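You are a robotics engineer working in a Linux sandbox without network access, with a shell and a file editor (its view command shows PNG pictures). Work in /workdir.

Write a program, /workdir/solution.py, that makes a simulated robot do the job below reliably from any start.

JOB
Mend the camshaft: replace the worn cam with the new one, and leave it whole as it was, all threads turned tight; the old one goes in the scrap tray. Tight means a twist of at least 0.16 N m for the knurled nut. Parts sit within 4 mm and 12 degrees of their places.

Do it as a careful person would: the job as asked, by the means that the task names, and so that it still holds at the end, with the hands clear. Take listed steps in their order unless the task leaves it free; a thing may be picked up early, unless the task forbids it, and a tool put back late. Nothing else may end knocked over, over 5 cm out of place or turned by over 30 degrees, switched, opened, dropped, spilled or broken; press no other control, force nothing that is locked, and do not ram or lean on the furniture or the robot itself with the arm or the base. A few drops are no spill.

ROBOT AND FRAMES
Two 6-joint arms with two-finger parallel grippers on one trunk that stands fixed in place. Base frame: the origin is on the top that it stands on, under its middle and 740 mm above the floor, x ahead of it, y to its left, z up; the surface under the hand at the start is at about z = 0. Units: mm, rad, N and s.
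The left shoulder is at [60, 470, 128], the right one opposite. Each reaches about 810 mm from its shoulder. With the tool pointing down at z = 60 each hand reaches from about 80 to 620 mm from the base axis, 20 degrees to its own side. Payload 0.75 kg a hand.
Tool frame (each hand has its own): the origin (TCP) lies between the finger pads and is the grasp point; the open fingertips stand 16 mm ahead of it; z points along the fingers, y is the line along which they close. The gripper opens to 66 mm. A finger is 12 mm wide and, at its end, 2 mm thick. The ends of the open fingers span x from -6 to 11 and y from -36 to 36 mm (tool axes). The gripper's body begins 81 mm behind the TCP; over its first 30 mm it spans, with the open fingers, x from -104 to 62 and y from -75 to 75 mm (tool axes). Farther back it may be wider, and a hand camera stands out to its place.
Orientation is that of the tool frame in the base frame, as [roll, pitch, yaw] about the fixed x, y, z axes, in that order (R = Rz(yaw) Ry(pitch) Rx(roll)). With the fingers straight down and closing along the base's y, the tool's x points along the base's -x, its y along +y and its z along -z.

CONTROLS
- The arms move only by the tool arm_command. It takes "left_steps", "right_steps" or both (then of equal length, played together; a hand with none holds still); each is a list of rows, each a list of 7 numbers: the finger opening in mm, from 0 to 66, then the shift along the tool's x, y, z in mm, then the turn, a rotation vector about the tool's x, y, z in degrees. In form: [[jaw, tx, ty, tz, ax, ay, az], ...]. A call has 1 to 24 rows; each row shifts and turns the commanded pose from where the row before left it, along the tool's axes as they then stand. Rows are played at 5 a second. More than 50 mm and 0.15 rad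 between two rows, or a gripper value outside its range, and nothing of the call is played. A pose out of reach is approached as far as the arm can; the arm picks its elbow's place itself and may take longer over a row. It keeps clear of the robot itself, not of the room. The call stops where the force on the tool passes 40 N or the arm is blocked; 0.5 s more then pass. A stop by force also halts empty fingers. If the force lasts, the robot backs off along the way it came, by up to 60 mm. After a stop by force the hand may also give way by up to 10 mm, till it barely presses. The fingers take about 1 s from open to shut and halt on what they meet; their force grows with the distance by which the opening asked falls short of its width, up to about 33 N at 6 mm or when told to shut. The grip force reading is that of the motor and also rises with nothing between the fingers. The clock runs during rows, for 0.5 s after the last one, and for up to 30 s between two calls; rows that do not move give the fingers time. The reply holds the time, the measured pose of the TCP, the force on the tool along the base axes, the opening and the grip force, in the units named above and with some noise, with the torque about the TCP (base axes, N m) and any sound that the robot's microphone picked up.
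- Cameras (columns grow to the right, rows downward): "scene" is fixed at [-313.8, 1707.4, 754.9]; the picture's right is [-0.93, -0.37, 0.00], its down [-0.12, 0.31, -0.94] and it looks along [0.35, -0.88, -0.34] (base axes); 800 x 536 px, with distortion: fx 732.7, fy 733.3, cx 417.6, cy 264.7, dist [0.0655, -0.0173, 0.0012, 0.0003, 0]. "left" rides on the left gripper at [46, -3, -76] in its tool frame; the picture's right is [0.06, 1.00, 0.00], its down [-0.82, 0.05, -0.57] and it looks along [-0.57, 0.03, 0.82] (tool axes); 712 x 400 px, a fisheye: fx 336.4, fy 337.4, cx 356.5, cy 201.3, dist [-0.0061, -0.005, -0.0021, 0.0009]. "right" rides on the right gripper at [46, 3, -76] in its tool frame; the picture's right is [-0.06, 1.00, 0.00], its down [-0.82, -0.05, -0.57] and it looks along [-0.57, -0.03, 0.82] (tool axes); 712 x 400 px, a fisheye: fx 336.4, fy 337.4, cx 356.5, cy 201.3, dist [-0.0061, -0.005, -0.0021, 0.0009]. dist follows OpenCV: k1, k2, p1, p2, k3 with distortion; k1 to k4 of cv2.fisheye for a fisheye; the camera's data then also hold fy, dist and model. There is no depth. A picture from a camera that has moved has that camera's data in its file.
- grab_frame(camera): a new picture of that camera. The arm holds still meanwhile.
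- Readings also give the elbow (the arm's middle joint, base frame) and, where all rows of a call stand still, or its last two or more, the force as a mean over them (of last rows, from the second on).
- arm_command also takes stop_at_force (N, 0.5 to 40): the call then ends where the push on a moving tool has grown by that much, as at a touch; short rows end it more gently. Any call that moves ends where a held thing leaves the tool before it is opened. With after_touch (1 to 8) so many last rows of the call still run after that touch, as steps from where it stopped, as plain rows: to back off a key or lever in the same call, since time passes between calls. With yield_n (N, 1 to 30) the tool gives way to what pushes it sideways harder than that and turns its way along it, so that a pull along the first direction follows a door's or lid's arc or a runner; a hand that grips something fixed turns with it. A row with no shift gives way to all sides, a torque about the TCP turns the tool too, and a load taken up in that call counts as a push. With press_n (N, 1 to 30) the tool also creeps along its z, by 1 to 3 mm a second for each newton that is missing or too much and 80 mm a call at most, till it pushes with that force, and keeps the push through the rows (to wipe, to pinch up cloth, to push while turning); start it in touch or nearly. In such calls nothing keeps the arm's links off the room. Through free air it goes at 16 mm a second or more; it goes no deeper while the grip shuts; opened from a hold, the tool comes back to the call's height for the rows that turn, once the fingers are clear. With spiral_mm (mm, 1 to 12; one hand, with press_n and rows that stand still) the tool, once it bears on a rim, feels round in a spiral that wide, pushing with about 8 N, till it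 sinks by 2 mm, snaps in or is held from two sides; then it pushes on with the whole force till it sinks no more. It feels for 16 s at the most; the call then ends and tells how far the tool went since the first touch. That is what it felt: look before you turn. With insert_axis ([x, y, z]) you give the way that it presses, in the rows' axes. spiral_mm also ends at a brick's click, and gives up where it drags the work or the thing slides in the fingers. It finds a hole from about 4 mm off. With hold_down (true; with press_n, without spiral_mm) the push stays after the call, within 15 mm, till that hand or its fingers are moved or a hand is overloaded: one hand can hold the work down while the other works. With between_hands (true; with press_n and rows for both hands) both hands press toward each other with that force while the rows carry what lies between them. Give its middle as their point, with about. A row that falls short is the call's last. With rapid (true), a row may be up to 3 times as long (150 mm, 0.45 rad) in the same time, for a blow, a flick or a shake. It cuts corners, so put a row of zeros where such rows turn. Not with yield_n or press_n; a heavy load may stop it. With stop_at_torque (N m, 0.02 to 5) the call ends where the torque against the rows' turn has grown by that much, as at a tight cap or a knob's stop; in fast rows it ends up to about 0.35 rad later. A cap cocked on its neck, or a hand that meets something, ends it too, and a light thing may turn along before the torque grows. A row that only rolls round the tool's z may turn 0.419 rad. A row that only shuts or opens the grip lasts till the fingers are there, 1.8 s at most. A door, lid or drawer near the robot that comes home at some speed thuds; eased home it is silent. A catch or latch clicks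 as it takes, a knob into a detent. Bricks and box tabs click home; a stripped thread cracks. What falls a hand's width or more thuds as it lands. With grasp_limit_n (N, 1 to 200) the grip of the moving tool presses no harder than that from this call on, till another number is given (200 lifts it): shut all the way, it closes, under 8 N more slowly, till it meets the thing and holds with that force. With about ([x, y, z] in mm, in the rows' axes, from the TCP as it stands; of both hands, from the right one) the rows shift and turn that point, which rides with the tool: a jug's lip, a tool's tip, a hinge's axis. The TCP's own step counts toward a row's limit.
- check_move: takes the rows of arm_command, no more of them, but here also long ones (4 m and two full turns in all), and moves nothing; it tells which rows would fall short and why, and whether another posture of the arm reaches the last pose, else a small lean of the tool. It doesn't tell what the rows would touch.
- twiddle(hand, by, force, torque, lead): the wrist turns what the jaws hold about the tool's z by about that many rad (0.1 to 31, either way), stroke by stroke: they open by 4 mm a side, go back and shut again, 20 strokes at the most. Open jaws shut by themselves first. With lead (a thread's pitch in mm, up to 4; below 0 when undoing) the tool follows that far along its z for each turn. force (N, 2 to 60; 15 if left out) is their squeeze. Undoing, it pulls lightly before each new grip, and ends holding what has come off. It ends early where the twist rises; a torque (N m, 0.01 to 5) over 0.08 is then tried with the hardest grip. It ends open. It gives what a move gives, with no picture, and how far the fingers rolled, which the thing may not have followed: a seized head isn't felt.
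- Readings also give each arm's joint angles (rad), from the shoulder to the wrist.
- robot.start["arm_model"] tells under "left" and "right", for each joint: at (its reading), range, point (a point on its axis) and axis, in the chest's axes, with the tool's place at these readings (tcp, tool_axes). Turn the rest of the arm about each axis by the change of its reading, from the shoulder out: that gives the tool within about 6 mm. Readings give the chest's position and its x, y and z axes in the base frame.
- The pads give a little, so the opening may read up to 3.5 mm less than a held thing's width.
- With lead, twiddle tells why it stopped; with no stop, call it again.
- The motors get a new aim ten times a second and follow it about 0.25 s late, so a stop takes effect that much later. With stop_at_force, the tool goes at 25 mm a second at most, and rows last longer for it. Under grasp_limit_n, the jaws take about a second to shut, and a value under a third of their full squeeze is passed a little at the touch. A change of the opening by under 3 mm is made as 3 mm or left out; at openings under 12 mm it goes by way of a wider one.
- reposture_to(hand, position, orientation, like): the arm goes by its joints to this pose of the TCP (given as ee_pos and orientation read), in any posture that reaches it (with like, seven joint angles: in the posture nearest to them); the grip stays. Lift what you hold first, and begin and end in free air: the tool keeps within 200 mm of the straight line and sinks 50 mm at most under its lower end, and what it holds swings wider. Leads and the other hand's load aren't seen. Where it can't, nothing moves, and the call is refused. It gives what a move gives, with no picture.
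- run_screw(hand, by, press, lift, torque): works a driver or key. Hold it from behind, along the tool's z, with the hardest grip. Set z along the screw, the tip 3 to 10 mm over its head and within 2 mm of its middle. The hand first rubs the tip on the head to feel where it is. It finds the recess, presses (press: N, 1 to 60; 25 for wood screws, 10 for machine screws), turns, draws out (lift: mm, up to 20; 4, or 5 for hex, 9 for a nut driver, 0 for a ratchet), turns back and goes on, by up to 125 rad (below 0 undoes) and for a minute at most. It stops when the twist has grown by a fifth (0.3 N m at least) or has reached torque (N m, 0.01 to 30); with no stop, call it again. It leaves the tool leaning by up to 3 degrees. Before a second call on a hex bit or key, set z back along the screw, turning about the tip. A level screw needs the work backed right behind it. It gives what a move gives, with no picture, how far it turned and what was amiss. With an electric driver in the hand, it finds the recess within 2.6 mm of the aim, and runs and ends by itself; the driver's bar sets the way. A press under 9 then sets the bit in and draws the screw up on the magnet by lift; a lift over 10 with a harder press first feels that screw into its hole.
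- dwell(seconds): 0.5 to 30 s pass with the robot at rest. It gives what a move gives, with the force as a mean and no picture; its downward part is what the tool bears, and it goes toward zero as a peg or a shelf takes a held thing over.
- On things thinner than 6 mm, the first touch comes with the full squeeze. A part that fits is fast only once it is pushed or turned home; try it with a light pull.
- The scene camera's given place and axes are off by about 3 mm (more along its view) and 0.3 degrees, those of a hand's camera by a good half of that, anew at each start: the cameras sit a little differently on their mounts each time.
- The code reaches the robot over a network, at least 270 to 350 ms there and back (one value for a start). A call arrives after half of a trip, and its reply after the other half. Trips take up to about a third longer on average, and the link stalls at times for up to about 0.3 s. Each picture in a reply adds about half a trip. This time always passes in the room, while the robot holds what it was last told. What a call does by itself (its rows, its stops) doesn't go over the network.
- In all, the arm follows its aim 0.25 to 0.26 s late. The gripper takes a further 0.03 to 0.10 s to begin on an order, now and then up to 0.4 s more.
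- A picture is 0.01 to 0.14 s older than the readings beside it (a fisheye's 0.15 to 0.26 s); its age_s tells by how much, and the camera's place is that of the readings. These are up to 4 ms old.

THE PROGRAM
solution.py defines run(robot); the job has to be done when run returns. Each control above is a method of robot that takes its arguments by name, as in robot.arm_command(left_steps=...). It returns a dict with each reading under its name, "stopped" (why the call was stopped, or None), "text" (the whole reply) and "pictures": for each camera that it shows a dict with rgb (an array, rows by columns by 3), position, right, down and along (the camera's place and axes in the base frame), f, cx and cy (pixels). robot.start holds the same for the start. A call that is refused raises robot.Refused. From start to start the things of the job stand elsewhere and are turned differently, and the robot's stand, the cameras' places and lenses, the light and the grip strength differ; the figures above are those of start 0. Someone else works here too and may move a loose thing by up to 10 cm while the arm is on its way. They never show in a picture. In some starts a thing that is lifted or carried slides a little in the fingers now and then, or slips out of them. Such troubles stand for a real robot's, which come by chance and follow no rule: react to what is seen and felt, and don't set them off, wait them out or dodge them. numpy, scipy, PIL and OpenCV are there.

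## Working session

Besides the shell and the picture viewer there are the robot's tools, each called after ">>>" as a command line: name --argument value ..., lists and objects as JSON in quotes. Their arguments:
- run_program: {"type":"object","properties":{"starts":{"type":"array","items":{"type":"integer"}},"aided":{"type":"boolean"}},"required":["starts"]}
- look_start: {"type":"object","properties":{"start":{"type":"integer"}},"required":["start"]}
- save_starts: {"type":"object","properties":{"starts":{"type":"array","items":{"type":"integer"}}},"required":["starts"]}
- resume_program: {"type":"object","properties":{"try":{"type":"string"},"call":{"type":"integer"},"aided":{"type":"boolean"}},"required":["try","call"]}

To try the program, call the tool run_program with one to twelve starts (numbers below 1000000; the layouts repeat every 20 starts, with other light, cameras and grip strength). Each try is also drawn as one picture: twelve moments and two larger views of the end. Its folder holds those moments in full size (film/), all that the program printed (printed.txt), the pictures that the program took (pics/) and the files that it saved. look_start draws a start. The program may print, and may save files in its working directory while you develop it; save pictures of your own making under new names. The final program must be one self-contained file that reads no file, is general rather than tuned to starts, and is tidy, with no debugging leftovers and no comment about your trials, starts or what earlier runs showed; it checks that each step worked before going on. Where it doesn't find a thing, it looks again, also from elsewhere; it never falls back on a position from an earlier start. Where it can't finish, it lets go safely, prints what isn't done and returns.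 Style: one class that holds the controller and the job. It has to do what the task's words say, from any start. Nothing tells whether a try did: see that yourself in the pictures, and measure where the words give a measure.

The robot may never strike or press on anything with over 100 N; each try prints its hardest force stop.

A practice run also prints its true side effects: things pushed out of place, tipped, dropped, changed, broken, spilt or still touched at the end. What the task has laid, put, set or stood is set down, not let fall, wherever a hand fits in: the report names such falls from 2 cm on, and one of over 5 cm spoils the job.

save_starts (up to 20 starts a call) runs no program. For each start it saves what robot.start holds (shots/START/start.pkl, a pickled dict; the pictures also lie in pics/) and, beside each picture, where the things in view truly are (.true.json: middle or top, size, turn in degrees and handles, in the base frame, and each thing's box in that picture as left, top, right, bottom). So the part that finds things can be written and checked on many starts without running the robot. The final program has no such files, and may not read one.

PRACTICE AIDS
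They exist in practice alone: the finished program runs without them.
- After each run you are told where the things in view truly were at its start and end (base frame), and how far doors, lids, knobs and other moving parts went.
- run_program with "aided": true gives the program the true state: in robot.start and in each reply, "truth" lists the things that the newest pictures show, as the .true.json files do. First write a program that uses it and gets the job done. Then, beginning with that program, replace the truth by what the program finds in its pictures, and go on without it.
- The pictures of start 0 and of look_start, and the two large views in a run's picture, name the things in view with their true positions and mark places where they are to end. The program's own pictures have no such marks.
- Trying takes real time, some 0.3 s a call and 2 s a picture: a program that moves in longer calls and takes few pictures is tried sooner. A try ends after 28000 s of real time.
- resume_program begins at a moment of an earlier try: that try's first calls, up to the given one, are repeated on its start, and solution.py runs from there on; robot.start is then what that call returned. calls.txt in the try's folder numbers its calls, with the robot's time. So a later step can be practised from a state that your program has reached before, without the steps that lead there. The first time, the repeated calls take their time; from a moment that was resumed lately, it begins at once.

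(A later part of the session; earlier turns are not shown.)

>>> run_program --starts '[15000,15101,15202,15303,15404,15505,15607,15708,15814,15901,16005,16108]'

```text
start 15000: the program ran to its end; ended at 833 s after 434 calls; force stops 0; side effects: none; picture: runs/064_start15000/film.png
truly, at the start (base frame, mm): blue cam middle [241.0, 90.0, 65.0], turned -90.0 degrees; cam spacer middle [245.0, 90.0, 76.0], turned -90.0 degrees; white cam middle [247.0, 93.0, 86.0], turned 150.0 degrees; cam spacer middle [245.0, 90.0, 97.0], turned -90.0 degrees; new cam middle [215.0, -130.0, 6.0], turned 144.0 degrees; cam spacer middle [245.0, 90.0, 117.0], turned -90.0 degrees; green cam middle [243.0, 93.0, 128.0], turned -150.0 degrees; cam spacer middle [245.0, 90.0, 138.0], turned -90.0 degrees; yellow cam middle [243.0, 87.0, 149.0], turned -30.0 degrees; knurled nut middle [245.0, 90.0, 165.0], turned -90.0 degrees; worn cam middle [247.0, 87.0, 107.0], turned 30.0 degrees; scrap tray top [415.0, -130.0, 4.0], turned -110.0 degrees; cam switch housing middle [257.0, 90.0, 85.0], turned -90.0 degrees; scrap tray middle [415.0, -130.0, 18.0], turned -110.0 degrees; timing chart middle [410.0, 460.0, 133.0], turned -108.0 degrees
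truly, at the end (base frame, mm): blue cam middle [241.0, 90.0, 65.0], turned -90.0 degrees; cam spacer middle [245.0, 90.0, 76.0], turned -90.0 degrees; white cam middle [247.0, 94.0, 86.0], turned 150.0 degrees; cam spacer middle [245.0, 90.0, 97.0], turned -90.0 degrees; new cam middle [247.0, 87.0, 107.0], turned 31.0 degrees; cam spacer middle [245.0, 90.0, 117.0], turned -91.0 degrees; green cam middle [243.0, 93.0, 128.0], turned -150.0 degrees; cam spacer middle [244.0, 90.0, 138.0], turned -92.0 degrees; yellow cam middle [243.0, 86.0, 149.0], turned -31.0 degrees; knurled nut middle [245.0, 90.0, 165.0], turned -101.0 degrees; worn cam middle [419.0, -132.0, 10.0], turned 72.0 degrees; scrap tray top [415.0, -130.0, 4.0], turned -110.0 degrees; timing chart middle [410.0, 460.0, 133.0], turned -108.0 degrees

start 15101: the program ran to its end; ended at 801 s after 413 calls; force stops 0; side effects: none; picture: runs/064_start15101/film.png
truly, at the start (base frame, mm): blue cam middle [141.0, 40.0, 65.0], turned -90.0 degrees; cam spacer middle [145.0, 40.0, 76.0], turned -90.0 degrees; white cam middle [147.0, 44.0, 86.0], turned 150.0 degrees; cam spacer middle [145.0, 40.0, 97.0], turned -90.0 degrees; new cam middle [182.0, -136.0, 6.0], turned -77.0 degrees; cam spacer middle [145.0, 40.0, 117.0], turned -90.0 degrees; green cam middle [143.0, 44.0, 128.0], turned -150.0 degrees; cam spacer middle [145.0, 40.0, 138.0], turned -90.0 degrees; yellow cam middle [143.0, 37.0, 149.0], turned -30.0 degrees; knurled nut middle [145.0, 40.0, 165.0], turned -90.0 degrees; worn cam middle [147.0, 37.0, 107.0], turned 30.0 degrees; scrap tray top [199.0, -305.0, 4.0], turned -102.0 degrees; timing chart middle [407.0, 348.0, 133.0], turned -92.0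 degrees; cam switch housing middle [157.0, 40.0, 85.0], turned -90.0 degrees; scrap tray middle [199.0, -305.0, 18.0], turned -102.0 degrees
truly, at the end (base frame, mm): blue cam middle [141.0, 40.0, 65.0], turned -90.0 degrees; cam spacer middle [145.0, 40.0, 76.0], turned -90.0 degrees; white cam middle [147.0, 44.0, 86.0], turned 150.0 degrees; cam spacer middle [145.0, 40.0, 97.0], turned -90.0 degrees; new cam middle [147.0, 37.0, 107.0], turned 31.0 degrees; cam spacer middle [145.0, 40.0, 117.0], turned -90.0 degrees; green cam middle [143.0, 44.0, 128.0], turned -150.0 degrees; cam spacer middle [144.0, 40.0, 138.0], turned -90.0 degrees; yellow cam middle [143.0, 37.0, 149.0], turned -30.0 degrees; knurled nut middle [145.0, 40.0, 165.0], turned -102.0 degrees; worn cam middle [201.0, -305.0, 10.0], turned 110.0 degrees; scrap tray top [200.0, -306.0, 4.0], turned -102.0 degrees; timing chart middle [407.0, 348.0, 133.0], turned -92.0 degrees; scrap tray middle [200.0, -306.0, 18.0], turned -102.0 degrees

start 15202: the program ran to its end; ended at 811 s after 417 calls; force stops 0; side effects: none; picture: runs/064_start15202/film.png
truly, at the start (base frame, mm): blue cam middle [291.0, 90.0, 65.0], turned -90.0 degrees; cam spacer middle [295.0, 90.0, 76.0], turned -90.0 degrees; white cam middle [297.0, 93.0, 86.0], turned 150.0 degrees; cam spacer middle [295.0, 90.0, 97.0], turned -90.0 degrees; new cam middle [116.0, -59.0, 6.0], turned 70.0 degrees; cam spacer middle [295.0, 90.0, 117.0], turned -90.0 degrees; green cam middle [293.0, 93.0, 128.0], turned -150.0 degrees; yellow cam middle [293.0, 87.0, 149.0], turned -30.0 degrees; knurled nut middle [295.0, 90.0, 165.0], turned -90.0 degrees; worn cam middle [297.0, 87.0, 107.0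], turned 30.0 degrees; scrap tray top [347.0, -124.0, 4.0], turned -108.0 degrees; cam switch housing middle [307.0, 90.0, 85.0], turned -90.0 degrees; scrap tray middle [347.0, -124.0, 18.0], turned -108.0 degrees; timing chart middle [499.0, 443.0, 133.0], turned -83.0 degrees
truly, at the end (base frame, mm): blue cam middle [291.0, 90.0, 65.0], turned -90.0 degrees; cam spacer middle [295.0, 90.0, 76.0], turned -90.0 degrees; white cam middle [297.0, 94.0, 86.0], turned 150.0 degrees; cam spacer middle [295.0, 90.0, 97.0], turned -90.0 degrees; new cam middle [297.0, 87.0, 107.0], turned 31.0 degrees; cam spacer middle [295.0, 91.0, 118.0], turned -90.0 degrees; green cam middle [293.0, 93.0, 128.0], turned -150.0 degrees; yellow cam middle [293.0, 87.0, 149.0], turned -31.0 degrees; knurled nut middle [295.0, 90.0, 163.0], turned -158.0 degrees; worn cam middle [356.0, -128.0, 10.0], turned 100.0 degrees; scrap tray top [347.0, -124.0, 4.0], turned -108.0 degrees; timing chart middle [499.0, 443.0, 133.0], turned -83.0 degrees

start 15303: the program ran to its end; ended at 904 s after 469 calls; force stops 0; side effects: none; picture: runs/064_start15303/film.png
truly, at the start (base frame, mm): blue cam middle [141.0, 90.0, 65.0], turned -90.0 degrees; cam spacer middle [145.0, 90.0, 76.0], turned -90.0 degrees; white cam middle [147.0, 93.0, 86.0], turned 150.0 degrees; cam spacer middle [145.0, 90.0, 97.0], turned -90.0 degrees; new cam middle [208.0, -44.0, 6.0], turned -105.0 degrees; cam spacer middle [145.0, 90.0, 117.0], turned -90.0 degrees; green cam middle [143.0, 93.0, 128.0], turned -150.0 degrees; cam spacer middle [145.0, 90.0, 138.0], turned -90.0 degrees; yellow cam middle [143.0, 87.0, 149.0], turned -30.0 degrees; knurled nut middle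 [145.0, 90.0, 165.0], turned -90.0 degrees; worn cam middle [147.0, 87.0, 107.0], turned 30.0 degrees; scrap tray top [155.0, -231.0, 4.0], turned -22.0 degrees; cam switch housing middle [157.0, 90.0, 85.0], turned -90.0 degrees; timing chart middle [365.0, 450.0, 133.0], turned -99.0 degrees; scrap tray middle [155.0, -231.0, 18.0], turned -22.0 degrees
truly, at the end (base frame, mm): blue cam middle [141.0, 90.0, 65.0], turned -90.0 degrees; cam spacer middle [145.0, 90.0, 76.0], turned -90.0 degrees; white cam middle [147.0, 94.0, 86.0], turned 150.0 degrees; cam spacer middle [145.0, 90.0, 97.0], turned -90.0 degrees; new cam middle [147.0, 87.0, 107.0], turned 31.0 degrees; cam spacer middle [144.0, 91.0, 117.0], turned 29.0 degrees; green cam middle [143.0, 94.0, 128.0], turned -150.0 degrees; cam spacer middle [144.0, 90.0, 138.0], turned 148.0 degrees; yellow cam middle [143.0, 87.0, 149.0], turned -31.0 degrees; knurled nut middle [145.0, 90.0, 165.0], turned -102.0 degrees; worn cam middle [160.0, -226.0, 10.0], turned 159.0 degrees; scrap tray top [155.0, -231.0, 4.0], turned -22.0 degrees; timing chart middle [365.0, 450.0, 133.0], turned -99.0 degrees; scrap tray middle [155.0, -231.0, 18.0], turned -22.0 degrees

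start 15404: the program ran to its end; ended at 888 s after 457 calls; force stops 0; side effects: none; picture: runs/064_start15404/film.png
truly, at the start (base frame, mm): blue cam middle [191.0, 90.0, 65.0], turned -90.0 degrees; cam spacer middle [195.0, 90.0, 76.0], turned -90.0 degrees; white cam middle [197.0, 93.0, 86.0], turned 150.0 degrees; cam spacer middle [195.0, 90.0, 97.0], turned -90.0 degrees; new cam middle [40.0, -146.0, 6.0], turned -8.0 degrees; cam spacer middle [195.0, 90.0, 117.0], turned -90.0 degrees; green cam middle [193.0, 93.0, 128.0], turned -150.0 degrees; cam spacer middle [195.0, 90.0, 138.0], turned -90.0 degrees; yellow cam middle [193.0, 87.0, 149.0], turned -30.0 degrees; knurled nut middle [195.0, 90.0, 165.0], turned -90.0 degrees; worn cam middle [197.0, 87.0, 107.0], turned 30.0 degrees; scrap tray top [370.0, -232.0, 4.0], turned -75.0 degrees; timing chart middle [437.0, 343.0, 133.0], turned -92.0 degrees; cam switch housing middle [207.0, 90.0, 85.0], turned -90.0 degrees; scrap tray middle [370.0, -232.0, 18.0], turned -75.0 degrees
truly, at the end (base frame, mm): blue cam middle [191.0, 90.0, 65.0], turned -90.0 degrees; cam spacer middle [195.0, 90.0, 76.0], turned -90.0 degrees; white cam middle [197.0, 94.0, 86.0], turned 150.0 degrees; cam spacer middle [195.0, 90.0, 97.0], turned -90.0 degrees; new cam middle [197.0, 86.0, 107.0], turned 31.0 degrees; cam spacer middle [195.0, 90.0, 117.0], turned 158.0 degrees; green cam middle [193.0, 94.0, 128.0], turned -150.0 degrees; cam spacer middle [195.0, 91.0, 138.0], turned -91.0 degrees; yellow cam middle [193.0, 87.0, 149.0], turned -31.0 degrees; knurled nut middle [195.0, 90.0, 165.0], turned -104.0 degrees; worn cam middle [376.0, -231.0, 10.0], turned 102.0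 degrees; timing chart middle [437.0, 343.0, 133.0], turned -92.0 degrees; scrap tray middle [370.0, -232.0, 18.0], turned -75.0 degrees

start 15505: the program ran to its end; ended at 865 s after 462 calls; force stops 0; side effects: none; picture: runs/064_start15505/film.png
truly, at the start (base frame, mm): blue cam middle [241.0, -10.0, 65.0], turned -90.0 degrees; cam spacer middle [245.0, -10.0, 76.0], turned -90.0 degrees; white cam middle [247.0, -6.0, 86.0], turned 150.0 degrees; cam spacer middle [245.0, -10.0, 97.0], turned -90.0 degrees; new cam middle [190.0, -198.0, 6.0], turned -7.0 degrees; cam spacer middle [245.0, -10.0, 117.0], turned -90.0 degrees; green cam middle [243.0, -6.0, 128.0], turned -150.0 degrees; yellow cam middle [243.0, -13.0, 149.0], turned -30.0 degrees; knurled nut middle [245.0, -10.0, 165.0], turned -90.0 degrees; worn cam middle [247.0, -13.0, 107.0], turned 30.0 degrees; scrap tray top [366.0, -218.0, 4.0], turned -122.0 degrees; scrap tray middle [366.0, -218.0, 18.0], turned -122.0 degrees; timing chart middle [494.0, 265.0, 133.0], turned -93.0 degrees; cam switch housing middle [257.0, -10.0, 85.0], turned -90.0 degrees
truly, at the end (base frame, mm): blue cam middle [241.0, -10.0, 65.0], turned -90.0 degrees; white cam middle [247.0, -6.0, 86.0], turned 150.0 degrees; cam spacer middle [245.0, -10.0, 97.0], turned -90.0 degrees; new cam middle [247.0, -13.0, 107.0], turned 31.0 degrees; cam spacer middle [245.0, -9.0, 118.0], turned -90.0 degrees; green cam middle [243.0, -6.0, 128.0], turned -150.0 degrees; yellow cam middle [243.0, -13.0, 149.0], turned -31.0 degrees; knurled nut middle [245.0, -10.0, 163.0], turned -175.0 degrees; worn cam middle [368.0, -218.0, 10.0], turned 60.0 degrees; timing chart middle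 [494.0, 265.0, 133.0], turned -93.0 degrees; scrap tray middle [366.0, -218.0, 18.0], turned -122.0 degrees

start 15607: the program ran to its end; ended at 773 s after 424 calls; force stops 0; side effects: none; picture: runs/064_start15607/film.png
truly, at the start (base frame, mm): blue cam middle [291.0, 90.0, 65.0], turned -90.0 degrees; cam spacer middle [295.0, 90.0, 76.0], turned -90.0 degrees; white cam middle [297.0, 93.0, 86.0], turned 150.0 degrees; cam spacer middle [295.0, 90.0, 97.0], turned -90.0 degrees; new cam middle [391.0, -35.0, 6.0], turned -90.0 degrees; cam spacer middle [295.0, 90.0, 117.0], turned -90.0 degrees; green cam middle [293.0, 93.0, 128.0], turned -150.0 degrees; cam spacer middle [295.0, 90.0, 138.0], turned -90.0 degrees; yellow cam middle [293.0, 87.0, 149.0], turned -30.0 degrees; knurled nut middle [295.0, 90.0, 165.0], turned -90.0 degrees; worn cam middle [297.0, 87.0, 107.0], turned 30.0 degrees; scrap tray top [351.0, -221.0, 4.0], turned -106.0 degrees; cam switch housing middle [307.0, 90.0, 85.0], turned -90.0 degrees; timing chart middle [540.0, 404.0, 133.0], turned -94.0 degrees; scrap tray middle [351.0, -221.0, 18.0], turned -106.0 degrees
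truly, at the end (base frame, mm): blue cam middle [291.0, 90.0, 65.0], turned -90.0 degrees; cam spacer middle [295.0, 90.0, 76.0], turned -90.0 degrees; white cam middle [297.0, 94.0, 86.0], turned 150.0 degrees; cam spacer middle [295.0, 90.0, 97.0], turned -90.0 degrees; new cam middle [297.0, 87.0, 107.0], turned 31.0 degrees; cam spacer middle [295.0, 91.0, 118.0], turned -91.0 degrees; green cam middle [293.0, 94.0, 128.0], turned -150.0 degrees; cam spacer middle [295.0, 90.0, 139.0], turned -90.0 degrees; yellow cam middle [293.0, 87.0, 149.0], turned -31.0 degrees; knurled nut middle [295.0, 90.0, 163.0], turned -171.0 degrees; worn cam middle [356.0, -221.0, 10.0], turned 99.0 degrees; scrap tray top [351.0, -221.0, 4.0], turned -106.0 degrees; timing chart middle [540.0, 404.0, 133.0], turned -94.0 degrees; scrap tray middle [351.0, -221.0, 18.0], turned -106.0 degrees

start 15708: the program ran to its end; ended at 795 s after 430 calls; force stops 0; side effects: none; picture: runs/064_start15708/film.png
truly, at the start (base frame, mm): blue cam middle [141.0, 40.0, 65.0], turned -90.0 degrees; white cam middle [147.0, 44.0, 86.0], turned 150.0 degrees; cam spacer middle [145.0, 40.0, 97.0], turned -90.0 degrees; new cam middle [142.0, -124.0, 6.0], turned 80.0 degrees; green cam middle [143.0, 44.0, 128.0], turned -150.0 degrees; cam spacer middle [145.0, 40.0, 138.0], turned -90.0 degrees; yellow cam middle [143.0, 37.0, 149.0], turned -30.0 degrees; knurled nut middle [145.0, 40.0, 165.0], turned -90.0 degrees; worn cam middle [147.0, 37.0, 107.0], turned 30.0 degrees; scrap tray top [312.0, -246.0, 4.0], turned -88.0 degrees; cam switch housing middle [157.0, 40.0, 85.0], turned -90.0 degrees; scrap tray middle [312.0, -246.0, 18.0], turned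 -88.0 degrees; timing chart middle [293.0, 411.0, 133.0], turned -93.0 degrees
truly, at the end (base frame, mm): blue cam middle [141.0, 40.0, 65.0], turned -90.0 degrees; cam spacer middle [145.0, 40.0, 76.0], turned -90.0 degrees; white cam middle [147.0, 44.0, 86.0], turned 150.0 degrees; cam spacer middle [145.0, 40.0, 97.0], turned -90.0 degrees; new cam middle [147.0, 37.0, 107.0], turned 31.0 degrees; cam spacer middle [145.0, 41.0, 117.0], turned -90.0 degrees; green cam middle [143.0, 44.0, 128.0], turned -150.0 degrees; cam spacer middle [144.0, 40.0, 138.0], turned -90.0 degrees; yellow cam middle [143.0, 37.0, 149.0], turned -31.0 degrees; knurled nut middle [145.0, 40.0, 165.0], turned -126.0 degrees; worn cam middle [317.0, -245.0, 10.0], turned 91.0 degrees; scrap tray top [312.0, -246.0, 4.0], turned -88.0 degrees; timing chart middle [293.0, 411.0, 133.0], turned -93.0 degrees; scrap tray middle [312.0, -246.0, 18.0], turned -88.0 degrees

start 15814: the program ran to its end; ended at 840 s after 431 calls; force stops 0; side effects: none; picture: runs/064_start15814/film.png
truly, at the start (base frame, mm): blue cam middle [141.0, 40.0, 65.0], turned -90.0 degrees; cam spacer middle [145.0, 40.0, 76.0], turned -90.0 degrees; white cam middle [147.0, 44.0, 86.0], turned 150.0 degrees; cam spacer middle [145.0, 40.0, 97.0], turned -90.0 degrees; new cam middle [4.0, -112.0, 6.0], turned -58.0 degrees; cam spacer middle [145.0, 40.0, 117.0], turned -90.0 degrees; green cam middle [143.0, 44.0, 128.0], turned -150.0 degrees; cam spacer middle [145.0, 40.0, 138.0], turned -90.0 degrees; yellow cam middle [143.0, 37.0, 149.0], turned -30.0 degrees; knurled nut middle [145.0, 40.0, 165.0], turned -90.0 degrees; worn cam middle [147.0, 37.0, 107.0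], turned 30.0 degrees; scrap tray top [257.0, -194.0, 4.0], turned -90.0 degrees; cam switch housing middle [157.0, 40.0, 85.0], turned -90.0 degrees; scrap tray middle [257.0, -194.0, 18.0], turned -90.0 degrees; timing chart middle [370.0, 328.0, 133.0], turned -94.0 degrees
truly, at the end (base frame, mm): blue cam middle [141.0, 40.0, 65.0], turned -90.0 degrees; cam spacer middle [145.0, 40.0, 76.0], turned -90.0 degrees; white cam middle [147.0, 44.0, 86.0], turned 150.0 degrees; cam spacer middle [145.0, 40.0, 97.0], turned -90.0 degrees; new cam middle [147.0, 37.0, 107.0], turned 31.0 degrees; cam spacer middle [144.0, 40.0, 118.0], turned -90.0 degrees; green cam middle [143.0, 44.0, 128.0], turned -150.0 degrees; cam spacer middle [144.0, 40.0, 139.0], turned -90.0 degrees; yellow cam middle [143.0, 37.0, 149.0], turned -31.0 degrees; knurled nut middle [145.0, 40.0, 163.0], turned -148.0 degrees; worn cam middle [263.0, -193.0, 10.0], turned 121.0 degrees; scrap tray top [257.0, -194.0, 4.0], turned -90.0 degrees; timing chart middle [370.0, 328.0, 133.0], turned -94.0 degrees; scrap tray middle [257.0, -194.0, 18.0], turned -90.0 degrees

start 15901: the program ran to its end; ended at 808 s after 417 calls; force stops 0; side effects: none; picture: runs/064_start15901/film.png
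truly, at the start (base frame, mm): blue cam middle [141.0, 40.0, 65.0], turned -90.0 degrees; cam spacer middle [145.0, 40.0, 76.0], turned -90.0 degrees; white cam middle [147.0, 44.0, 86.0], turned 150.0 degrees; cam spacer middle [145.0, 40.0, 97.0], turned -90.0 degrees; new cam middle [182.0, -136.0, 6.0], turned -77.0 degrees; green cam middle [143.0, 44.0, 128.0], turned -150.0 degrees; yellow cam middle [143.0, 37.0, 149.0], turned -30.0 degrees; knurled nut middle [145.0, 40.0, 165.0], turned -90.0 degrees; worn cam middle [147.0, 37.0, 107.0], turned 30.0 degrees; scrap tray top [199.0, -305.0, 4.0], turned -102.0 degrees; timing chart middle [407.0, 348.0, 133.0], turned -92.0 degrees; cam switch housing middle [157.0, 40.0, 85.0], turned -90.0 degrees; scrap tray middle [199.0, -305.0, 18.0], turned -102.0 degrees
truly, at the end (base frame, mm): blue cam middle [141.0, 40.0, 65.0], turned -90.0 degrees; cam spacer middle [145.0, 40.0, 76.0], turned -90.0 degrees; white cam middle [147.0, 44.0, 86.0], turned 150.0 degrees; cam spacer middle [145.0, 40.0, 97.0], turned -90.0 degrees; new cam middle [147.0, 36.0, 107.0], turned 31.0 degrees; cam spacer middle [145.0, 40.0, 117.0], turned -99.0 degrees; green cam middle [143.0, 43.0, 128.0], turned -150.0 degrees; cam spacer middle [145.0, 40.0, 138.0], turned -90.0 degrees; yellow cam middle [143.0, 36.0, 149.0], turned -31.0 degrees; knurled nut middle [145.0, 40.0, 165.0], turned -126.0 degrees; worn cam middle [201.0, -303.0, 10.0], turned 111.0 degrees; scrap tray top [199.0, -305.0, 4.0], turned -102.0 degrees; timing chart middle [407.0, 348.0, 133.0], turned -92.0 degrees; scrap tray middle [199.0, -305.0, 18.0], turned -102.0 degrees

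start 16005: the program ran to its end; ended at 860 s after 452 calls; force stops 0; side effects: none; picture: runs/064_start16005/film.png
truly, at the start (base frame, mm): blue cam middle [241.0, -10.0, 65.0], turned -90.0 degrees; cam spacer middle [245.0, -10.0, 76.0], turned -90.0 degrees; white cam middle [247.0, -6.0, 86.0], turned 150.0 degrees; cam spacer middle [245.0, -10.0, 97.0], turned -90.0 degrees; new cam middle [190.0, -198.0, 6.0], turned -7.0 degrees; cam spacer middle [245.0, -10.0, 117.0], turned -90.0 degrees; green cam middle [243.0, -6.0, 128.0], turned -150.0 degrees; cam spacer middle [245.0, -10.0, 138.0], turned -90.0 degrees; yellow cam middle [243.0, -13.0, 149.0], turned -30.0 degrees; knurled nut middle [245.0, -10.0, 165.0], turned -90.0 degrees; worn cam middle [247.0, -13.0, 107.0], turned 30.0 degrees; scrap tray top [366.0, -218.0, 4.0], turned -122.0 degrees; scrap tray middle [366.0, -218.0, 18.0], turned -122.0 degrees; cam switch housing middle [257.0, -10.0, 85.0], turned -90.0 degrees; timing chart middle [494.0, 265.0, 133.0], turned -93.0 degrees
truly, at the end (base frame, mm): blue cam middle [241.0, -10.0, 65.0], turned -90.0 degrees; cam spacer middle [245.0, -10.0, 76.0], turned -90.0 degrees; white cam middle [247.0, -6.0, 86.0], turned 150.0 degrees; cam spacer middle [245.0, -10.0, 97.0], turned -90.0 degrees; new cam middle [247.0, -13.0, 107.0], turned 30.0 degrees; cam spacer middle [245.0, -9.0, 118.0], turned -90.0 degrees; green cam middle [243.0, -6.0, 128.0], turned -151.0 degrees; cam spacer middle [245.0, -10.0, 139.0], turned -90.0 degrees; yellow cam middle [242.0, -13.0, 149.0], turned -31.0 degrees; knurled nut middle [245.0, -10.0, 163.0], turned -163.0 degrees; timing chart middle [494.0,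 265.0, 133.0], turned -93.0 degrees; scrap tray middle [366.0, -218.0, 18.0], turned -122.0 degrees

start 16108: the program ran to its end; ended at 825 s after 415 calls; force stops 0; side effects: none; picture: runs/064_start16108/film.png
truly, at the start (base frame, mm): blue cam middle [141.0, 40.0, 65.0], turned -90.0 degrees; cam spacer middle [145.0, 40.0, 76.0], turned -90.0 degrees; white cam middle [147.0, 44.0, 86.0], turned 150.0 degrees; cam spacer middle [145.0, 40.0, 97.0], turned -90.0 degrees; new cam middle [142.0, -124.0, 6.0], turned 80.0 degrees; cam spacer middle [145.0, 40.0, 117.0], turned -90.0 degrees; green cam middle [143.0, 44.0, 128.0], turned -150.0 degrees; cam spacer middle [145.0, 40.0, 138.0], turned -90.0 degrees; yellow cam middle [143.0, 37.0, 149.0], turned -30.0 degrees; knurled nut middle [145.0, 40.0, 165.0], turned -90.0 degrees; worn cam middle [147.0, 37.0, 107.0], turned 30.0 degrees; scrap tray top [312.0, -246.0, 4.0], turned -88.0 degrees; timing chart middle [293.0, 411.0, 133.0], turned -93.0 degrees; scrap tray middle [312.0, -246.0, 18.0], turned -88.0 degrees; cam switch housing middle [157.0, 40.0, 85.0], turned -90.0 degrees
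truly, at the end (base frame, mm): blue cam middle [141.0, 40.0, 65.0], turned -90.0 degrees; cam spacer middle [145.0, 40.0, 76.0], turned -90.0 degrees; white cam middle [147.0, 44.0, 86.0], turned 150.0 degrees; cam spacer middle [145.0, 40.0, 97.0], turned -90.0 degrees; new cam middle [147.0, 37.0, 107.0], turned 31.0 degrees; cam spacer middle [145.0, 41.0, 117.0], turned -90.0 degrees; green cam middle [143.0, 44.0, 128.0], turned -150.0 degrees; yellow cam middle [143.0, 37.0, 149.0], turned -31.0 degrees; knurled nut middle [145.0, 40.0, 165.0], turned -117.0 degrees; worn cam middle [317.0, -246.0, 10.0], turned 92.0 degrees; scrap tray top [312.0, -246.0, 4.0], turned -88.0 degrees; timing chart middle [293.0, 411.0, 133.0], turned -93.0 degrees; scrap tray middle [312.0, -246.0, 18.0], turned -88.0 degrees
```

View /workdir/runs/064_start16005/film.png

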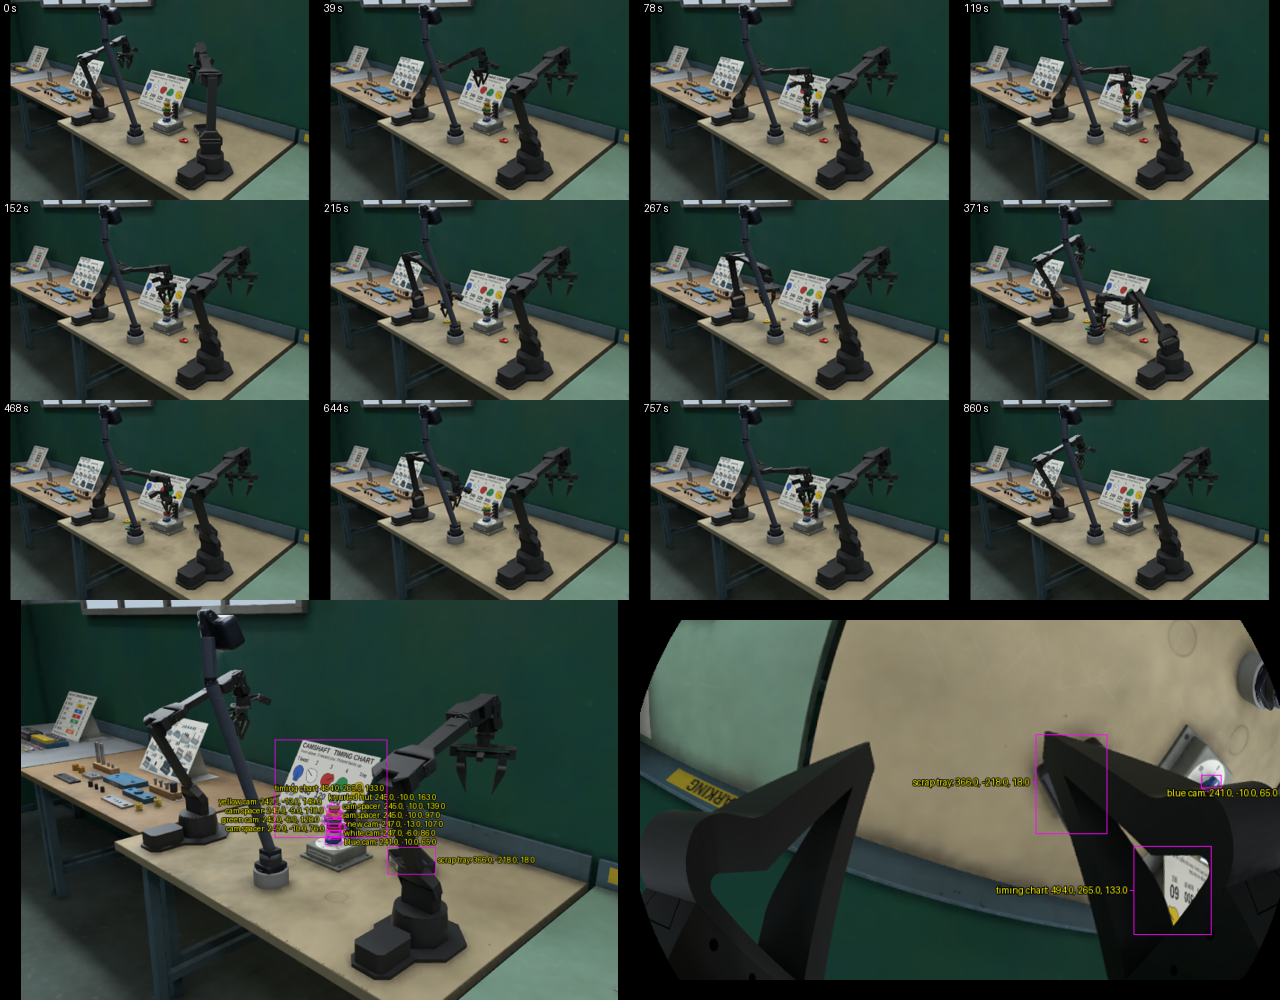

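```bash
cd /workdir && ls runs/064_start15303/pics | head -8; for d in runs/062_* runs/064_*; do echo -n "${d##*start}:$(grep -c grab_frame $d/calls.txt)/$(grep -c reposture $d/calls.txt)/$(wc -c < $d/printed.txt) "; done; echo; cat > t40.py <<'E'
import sys,glob,json,cv2,numpy as np
d=sys.argv[1]
fs=[f for f in sorted(glob.glob(d+'/pics/*.png')) if 'scene' not in f][int(sys.argv[2]):]
ims=[]
for f in fs:
    im=cv2.resize(cv2.imread(f)[:300,90:620],(212,120),interpolation=cv2.INTER_AREA)
    cv2.putText(im,f.split('/')[-1][:5],(3,12),0,0.4,(0,255,255),1); ims.append(im)
while len(ims)%7: ims.append(ims[0]*0)
cv2.imwrite(sys.argv[3],np.vstack([np.hstack(ims[i:i+7]) for i in range(0,len(ims),7)]))
E
python3 t40.py runs/064_start15303 14 m1.png; python3 t40.py runs/064_start15404 14 m2.png
```

```text
000_left.json
000_left.png
000_right.json
000_right.png
000_scene.json
000_scene.png
007_right.json
007_right.png
13010:59/5/0 13111:56/3/0 13212:53/4/0 13313:52/3/0 13414:54/3/0 13515:52/3/0 13616:52/3/0 13717:50/3/0 13818:53/3/0 13919:50/3/0 14006:61/3/0 14109:56/4/0 15000:60/3/0 15101:52/3/0 15202:53/5/0 15303:65/5/0 15404:64/3/0 15505:55/3/0 15607:53/4/0 15708:54/3/0 15814:52/3/0 15901:52/3/0 16005:52/5/0 16108:52/3/0 
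```

View /workdir/m1.png

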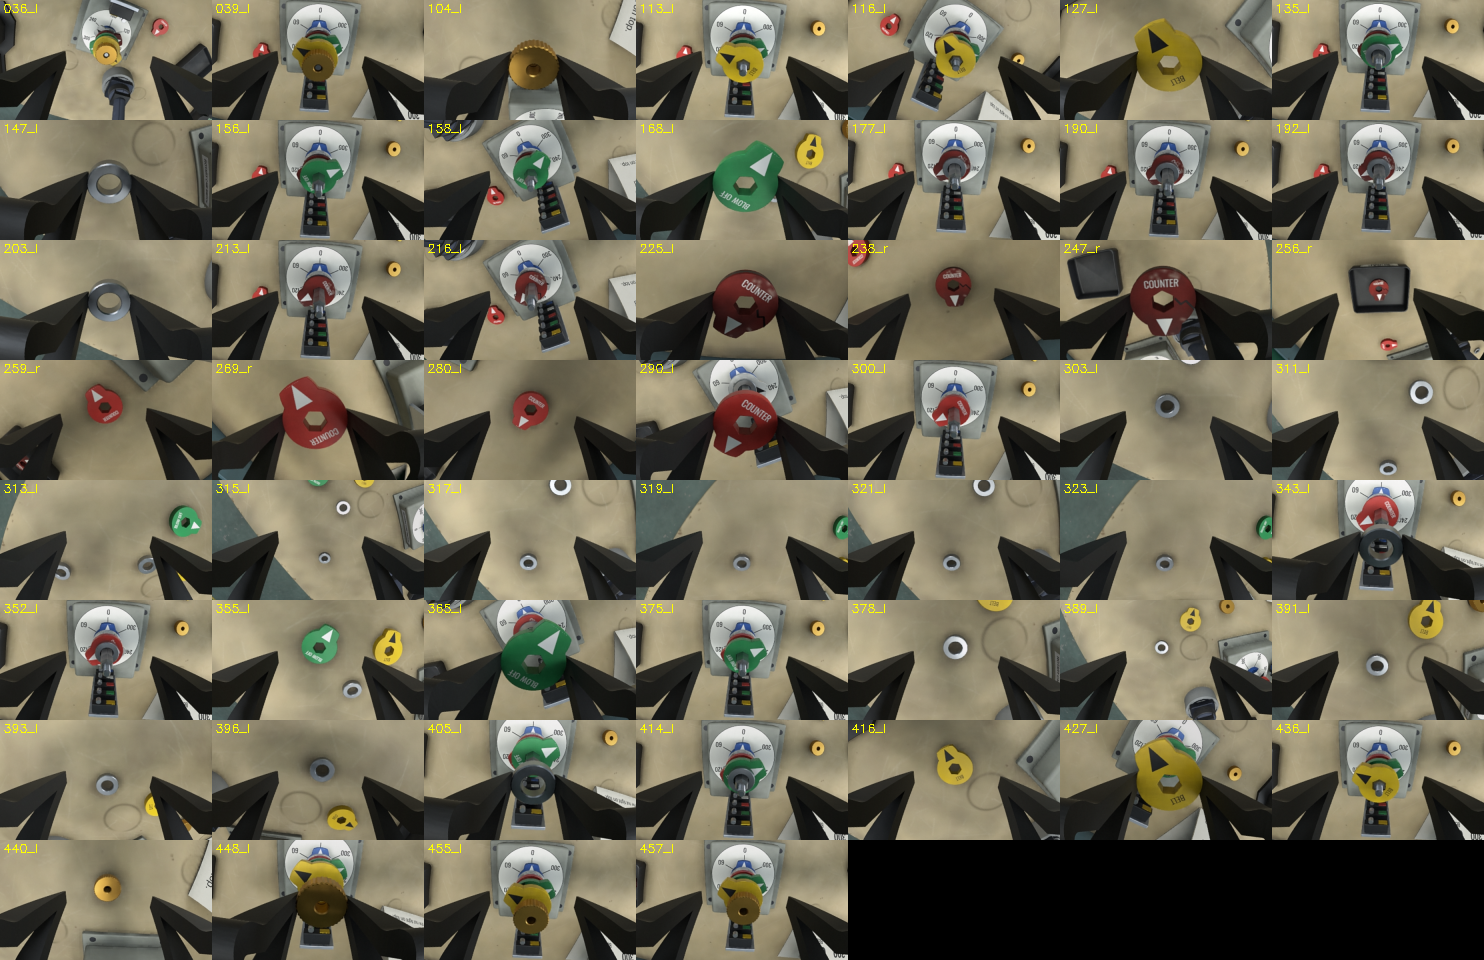

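View /workdir/m2.png

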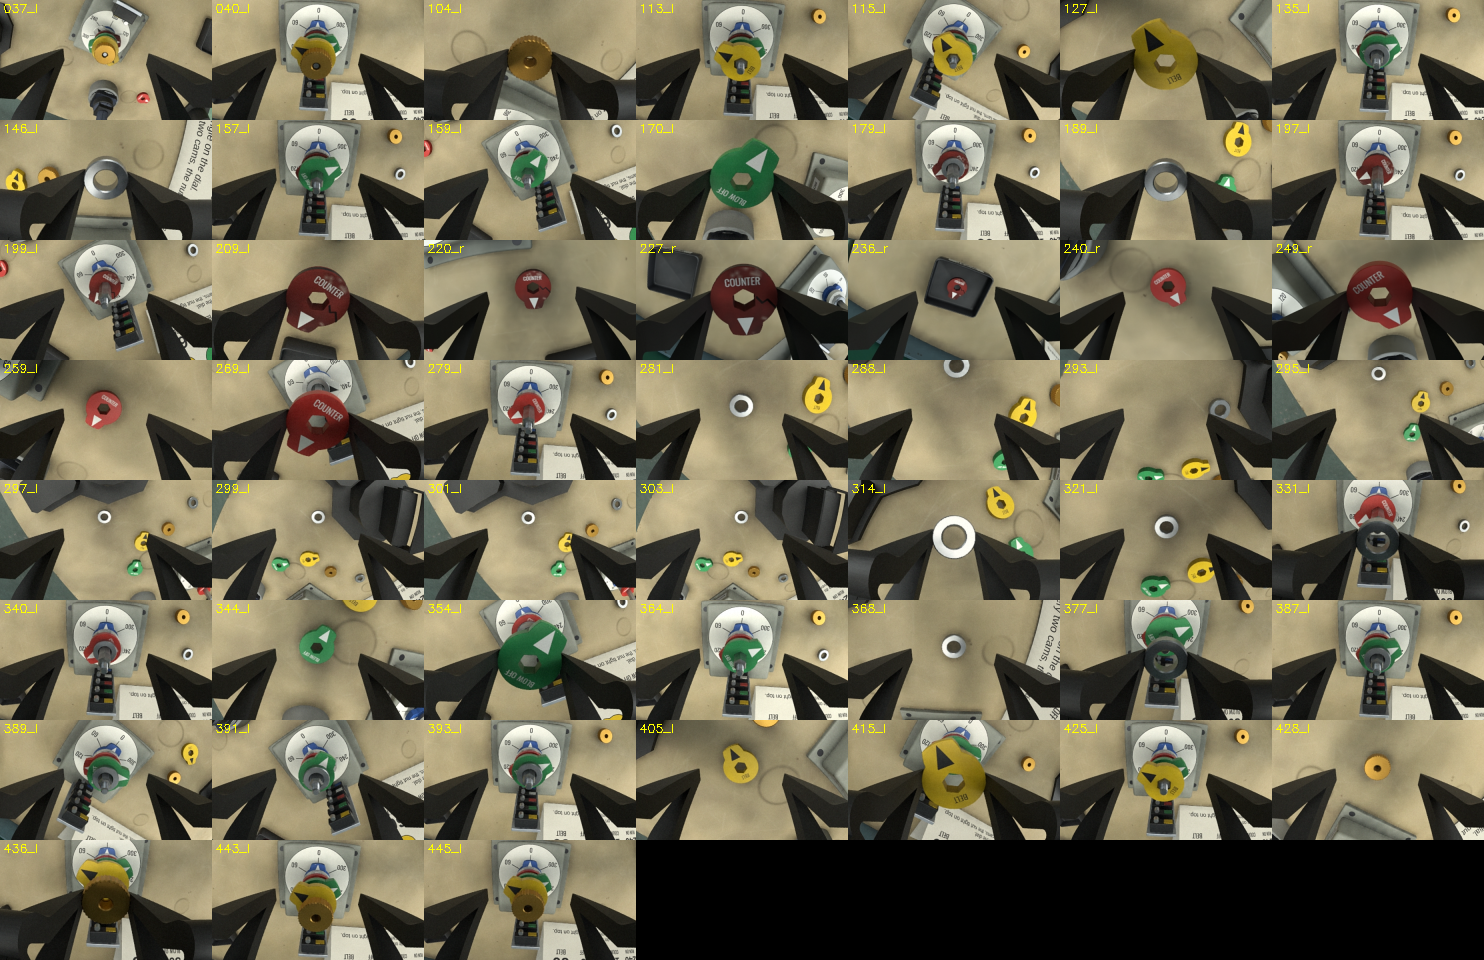

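```bash
cd /workdir && python3 - <<'E'
import glob,cv2,numpy as np
fs=sorted(glob.glob('runs/064_start16005/pics/*_right.png'))[-4:]
cv2.imwrite('m1.png',np.hstack([cv2.resize(cv2.imread(f),(356,200)) for f in fs]))
E
cmp solution.py runs/064_start16005/solution.py && echo "same as tried"; grep -nE "open\(|exec|pickle|truth|^import|^from|print\(|^class " solution.py; awk 'length>125' solution.py | wc -l; python3 -m py_compile solution.py && echo compiles
```

```text
same as tried
7:import itertools
8:from contextlib import suppress
9:from types import SimpleNamespace as Record
11:import cv2
12:import numpy as np
13:from scipy import ndimage
14:from scipy.spatial.transform import Rotation
863:class Stuck(Exception):
867:class Dropped(Exception):
871:class CamshaftRepair:
1781:            print(f"Stopped: {trouble}. Not done: {not_done}.")
1785:            print(f"The hands could not be taken away: {trouble}.")
0
compiles
```

View /workdir/m1.png

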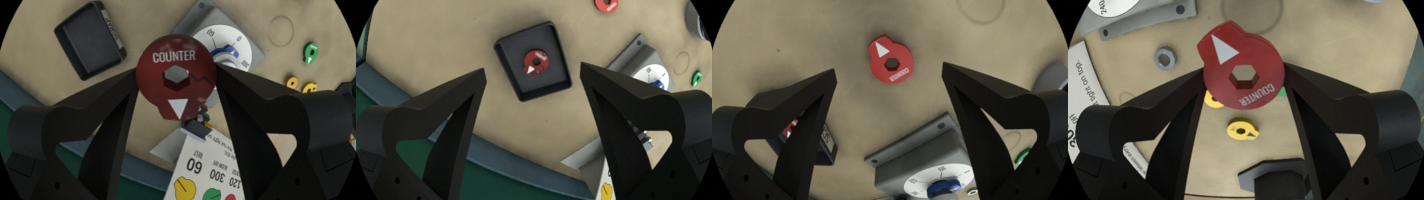

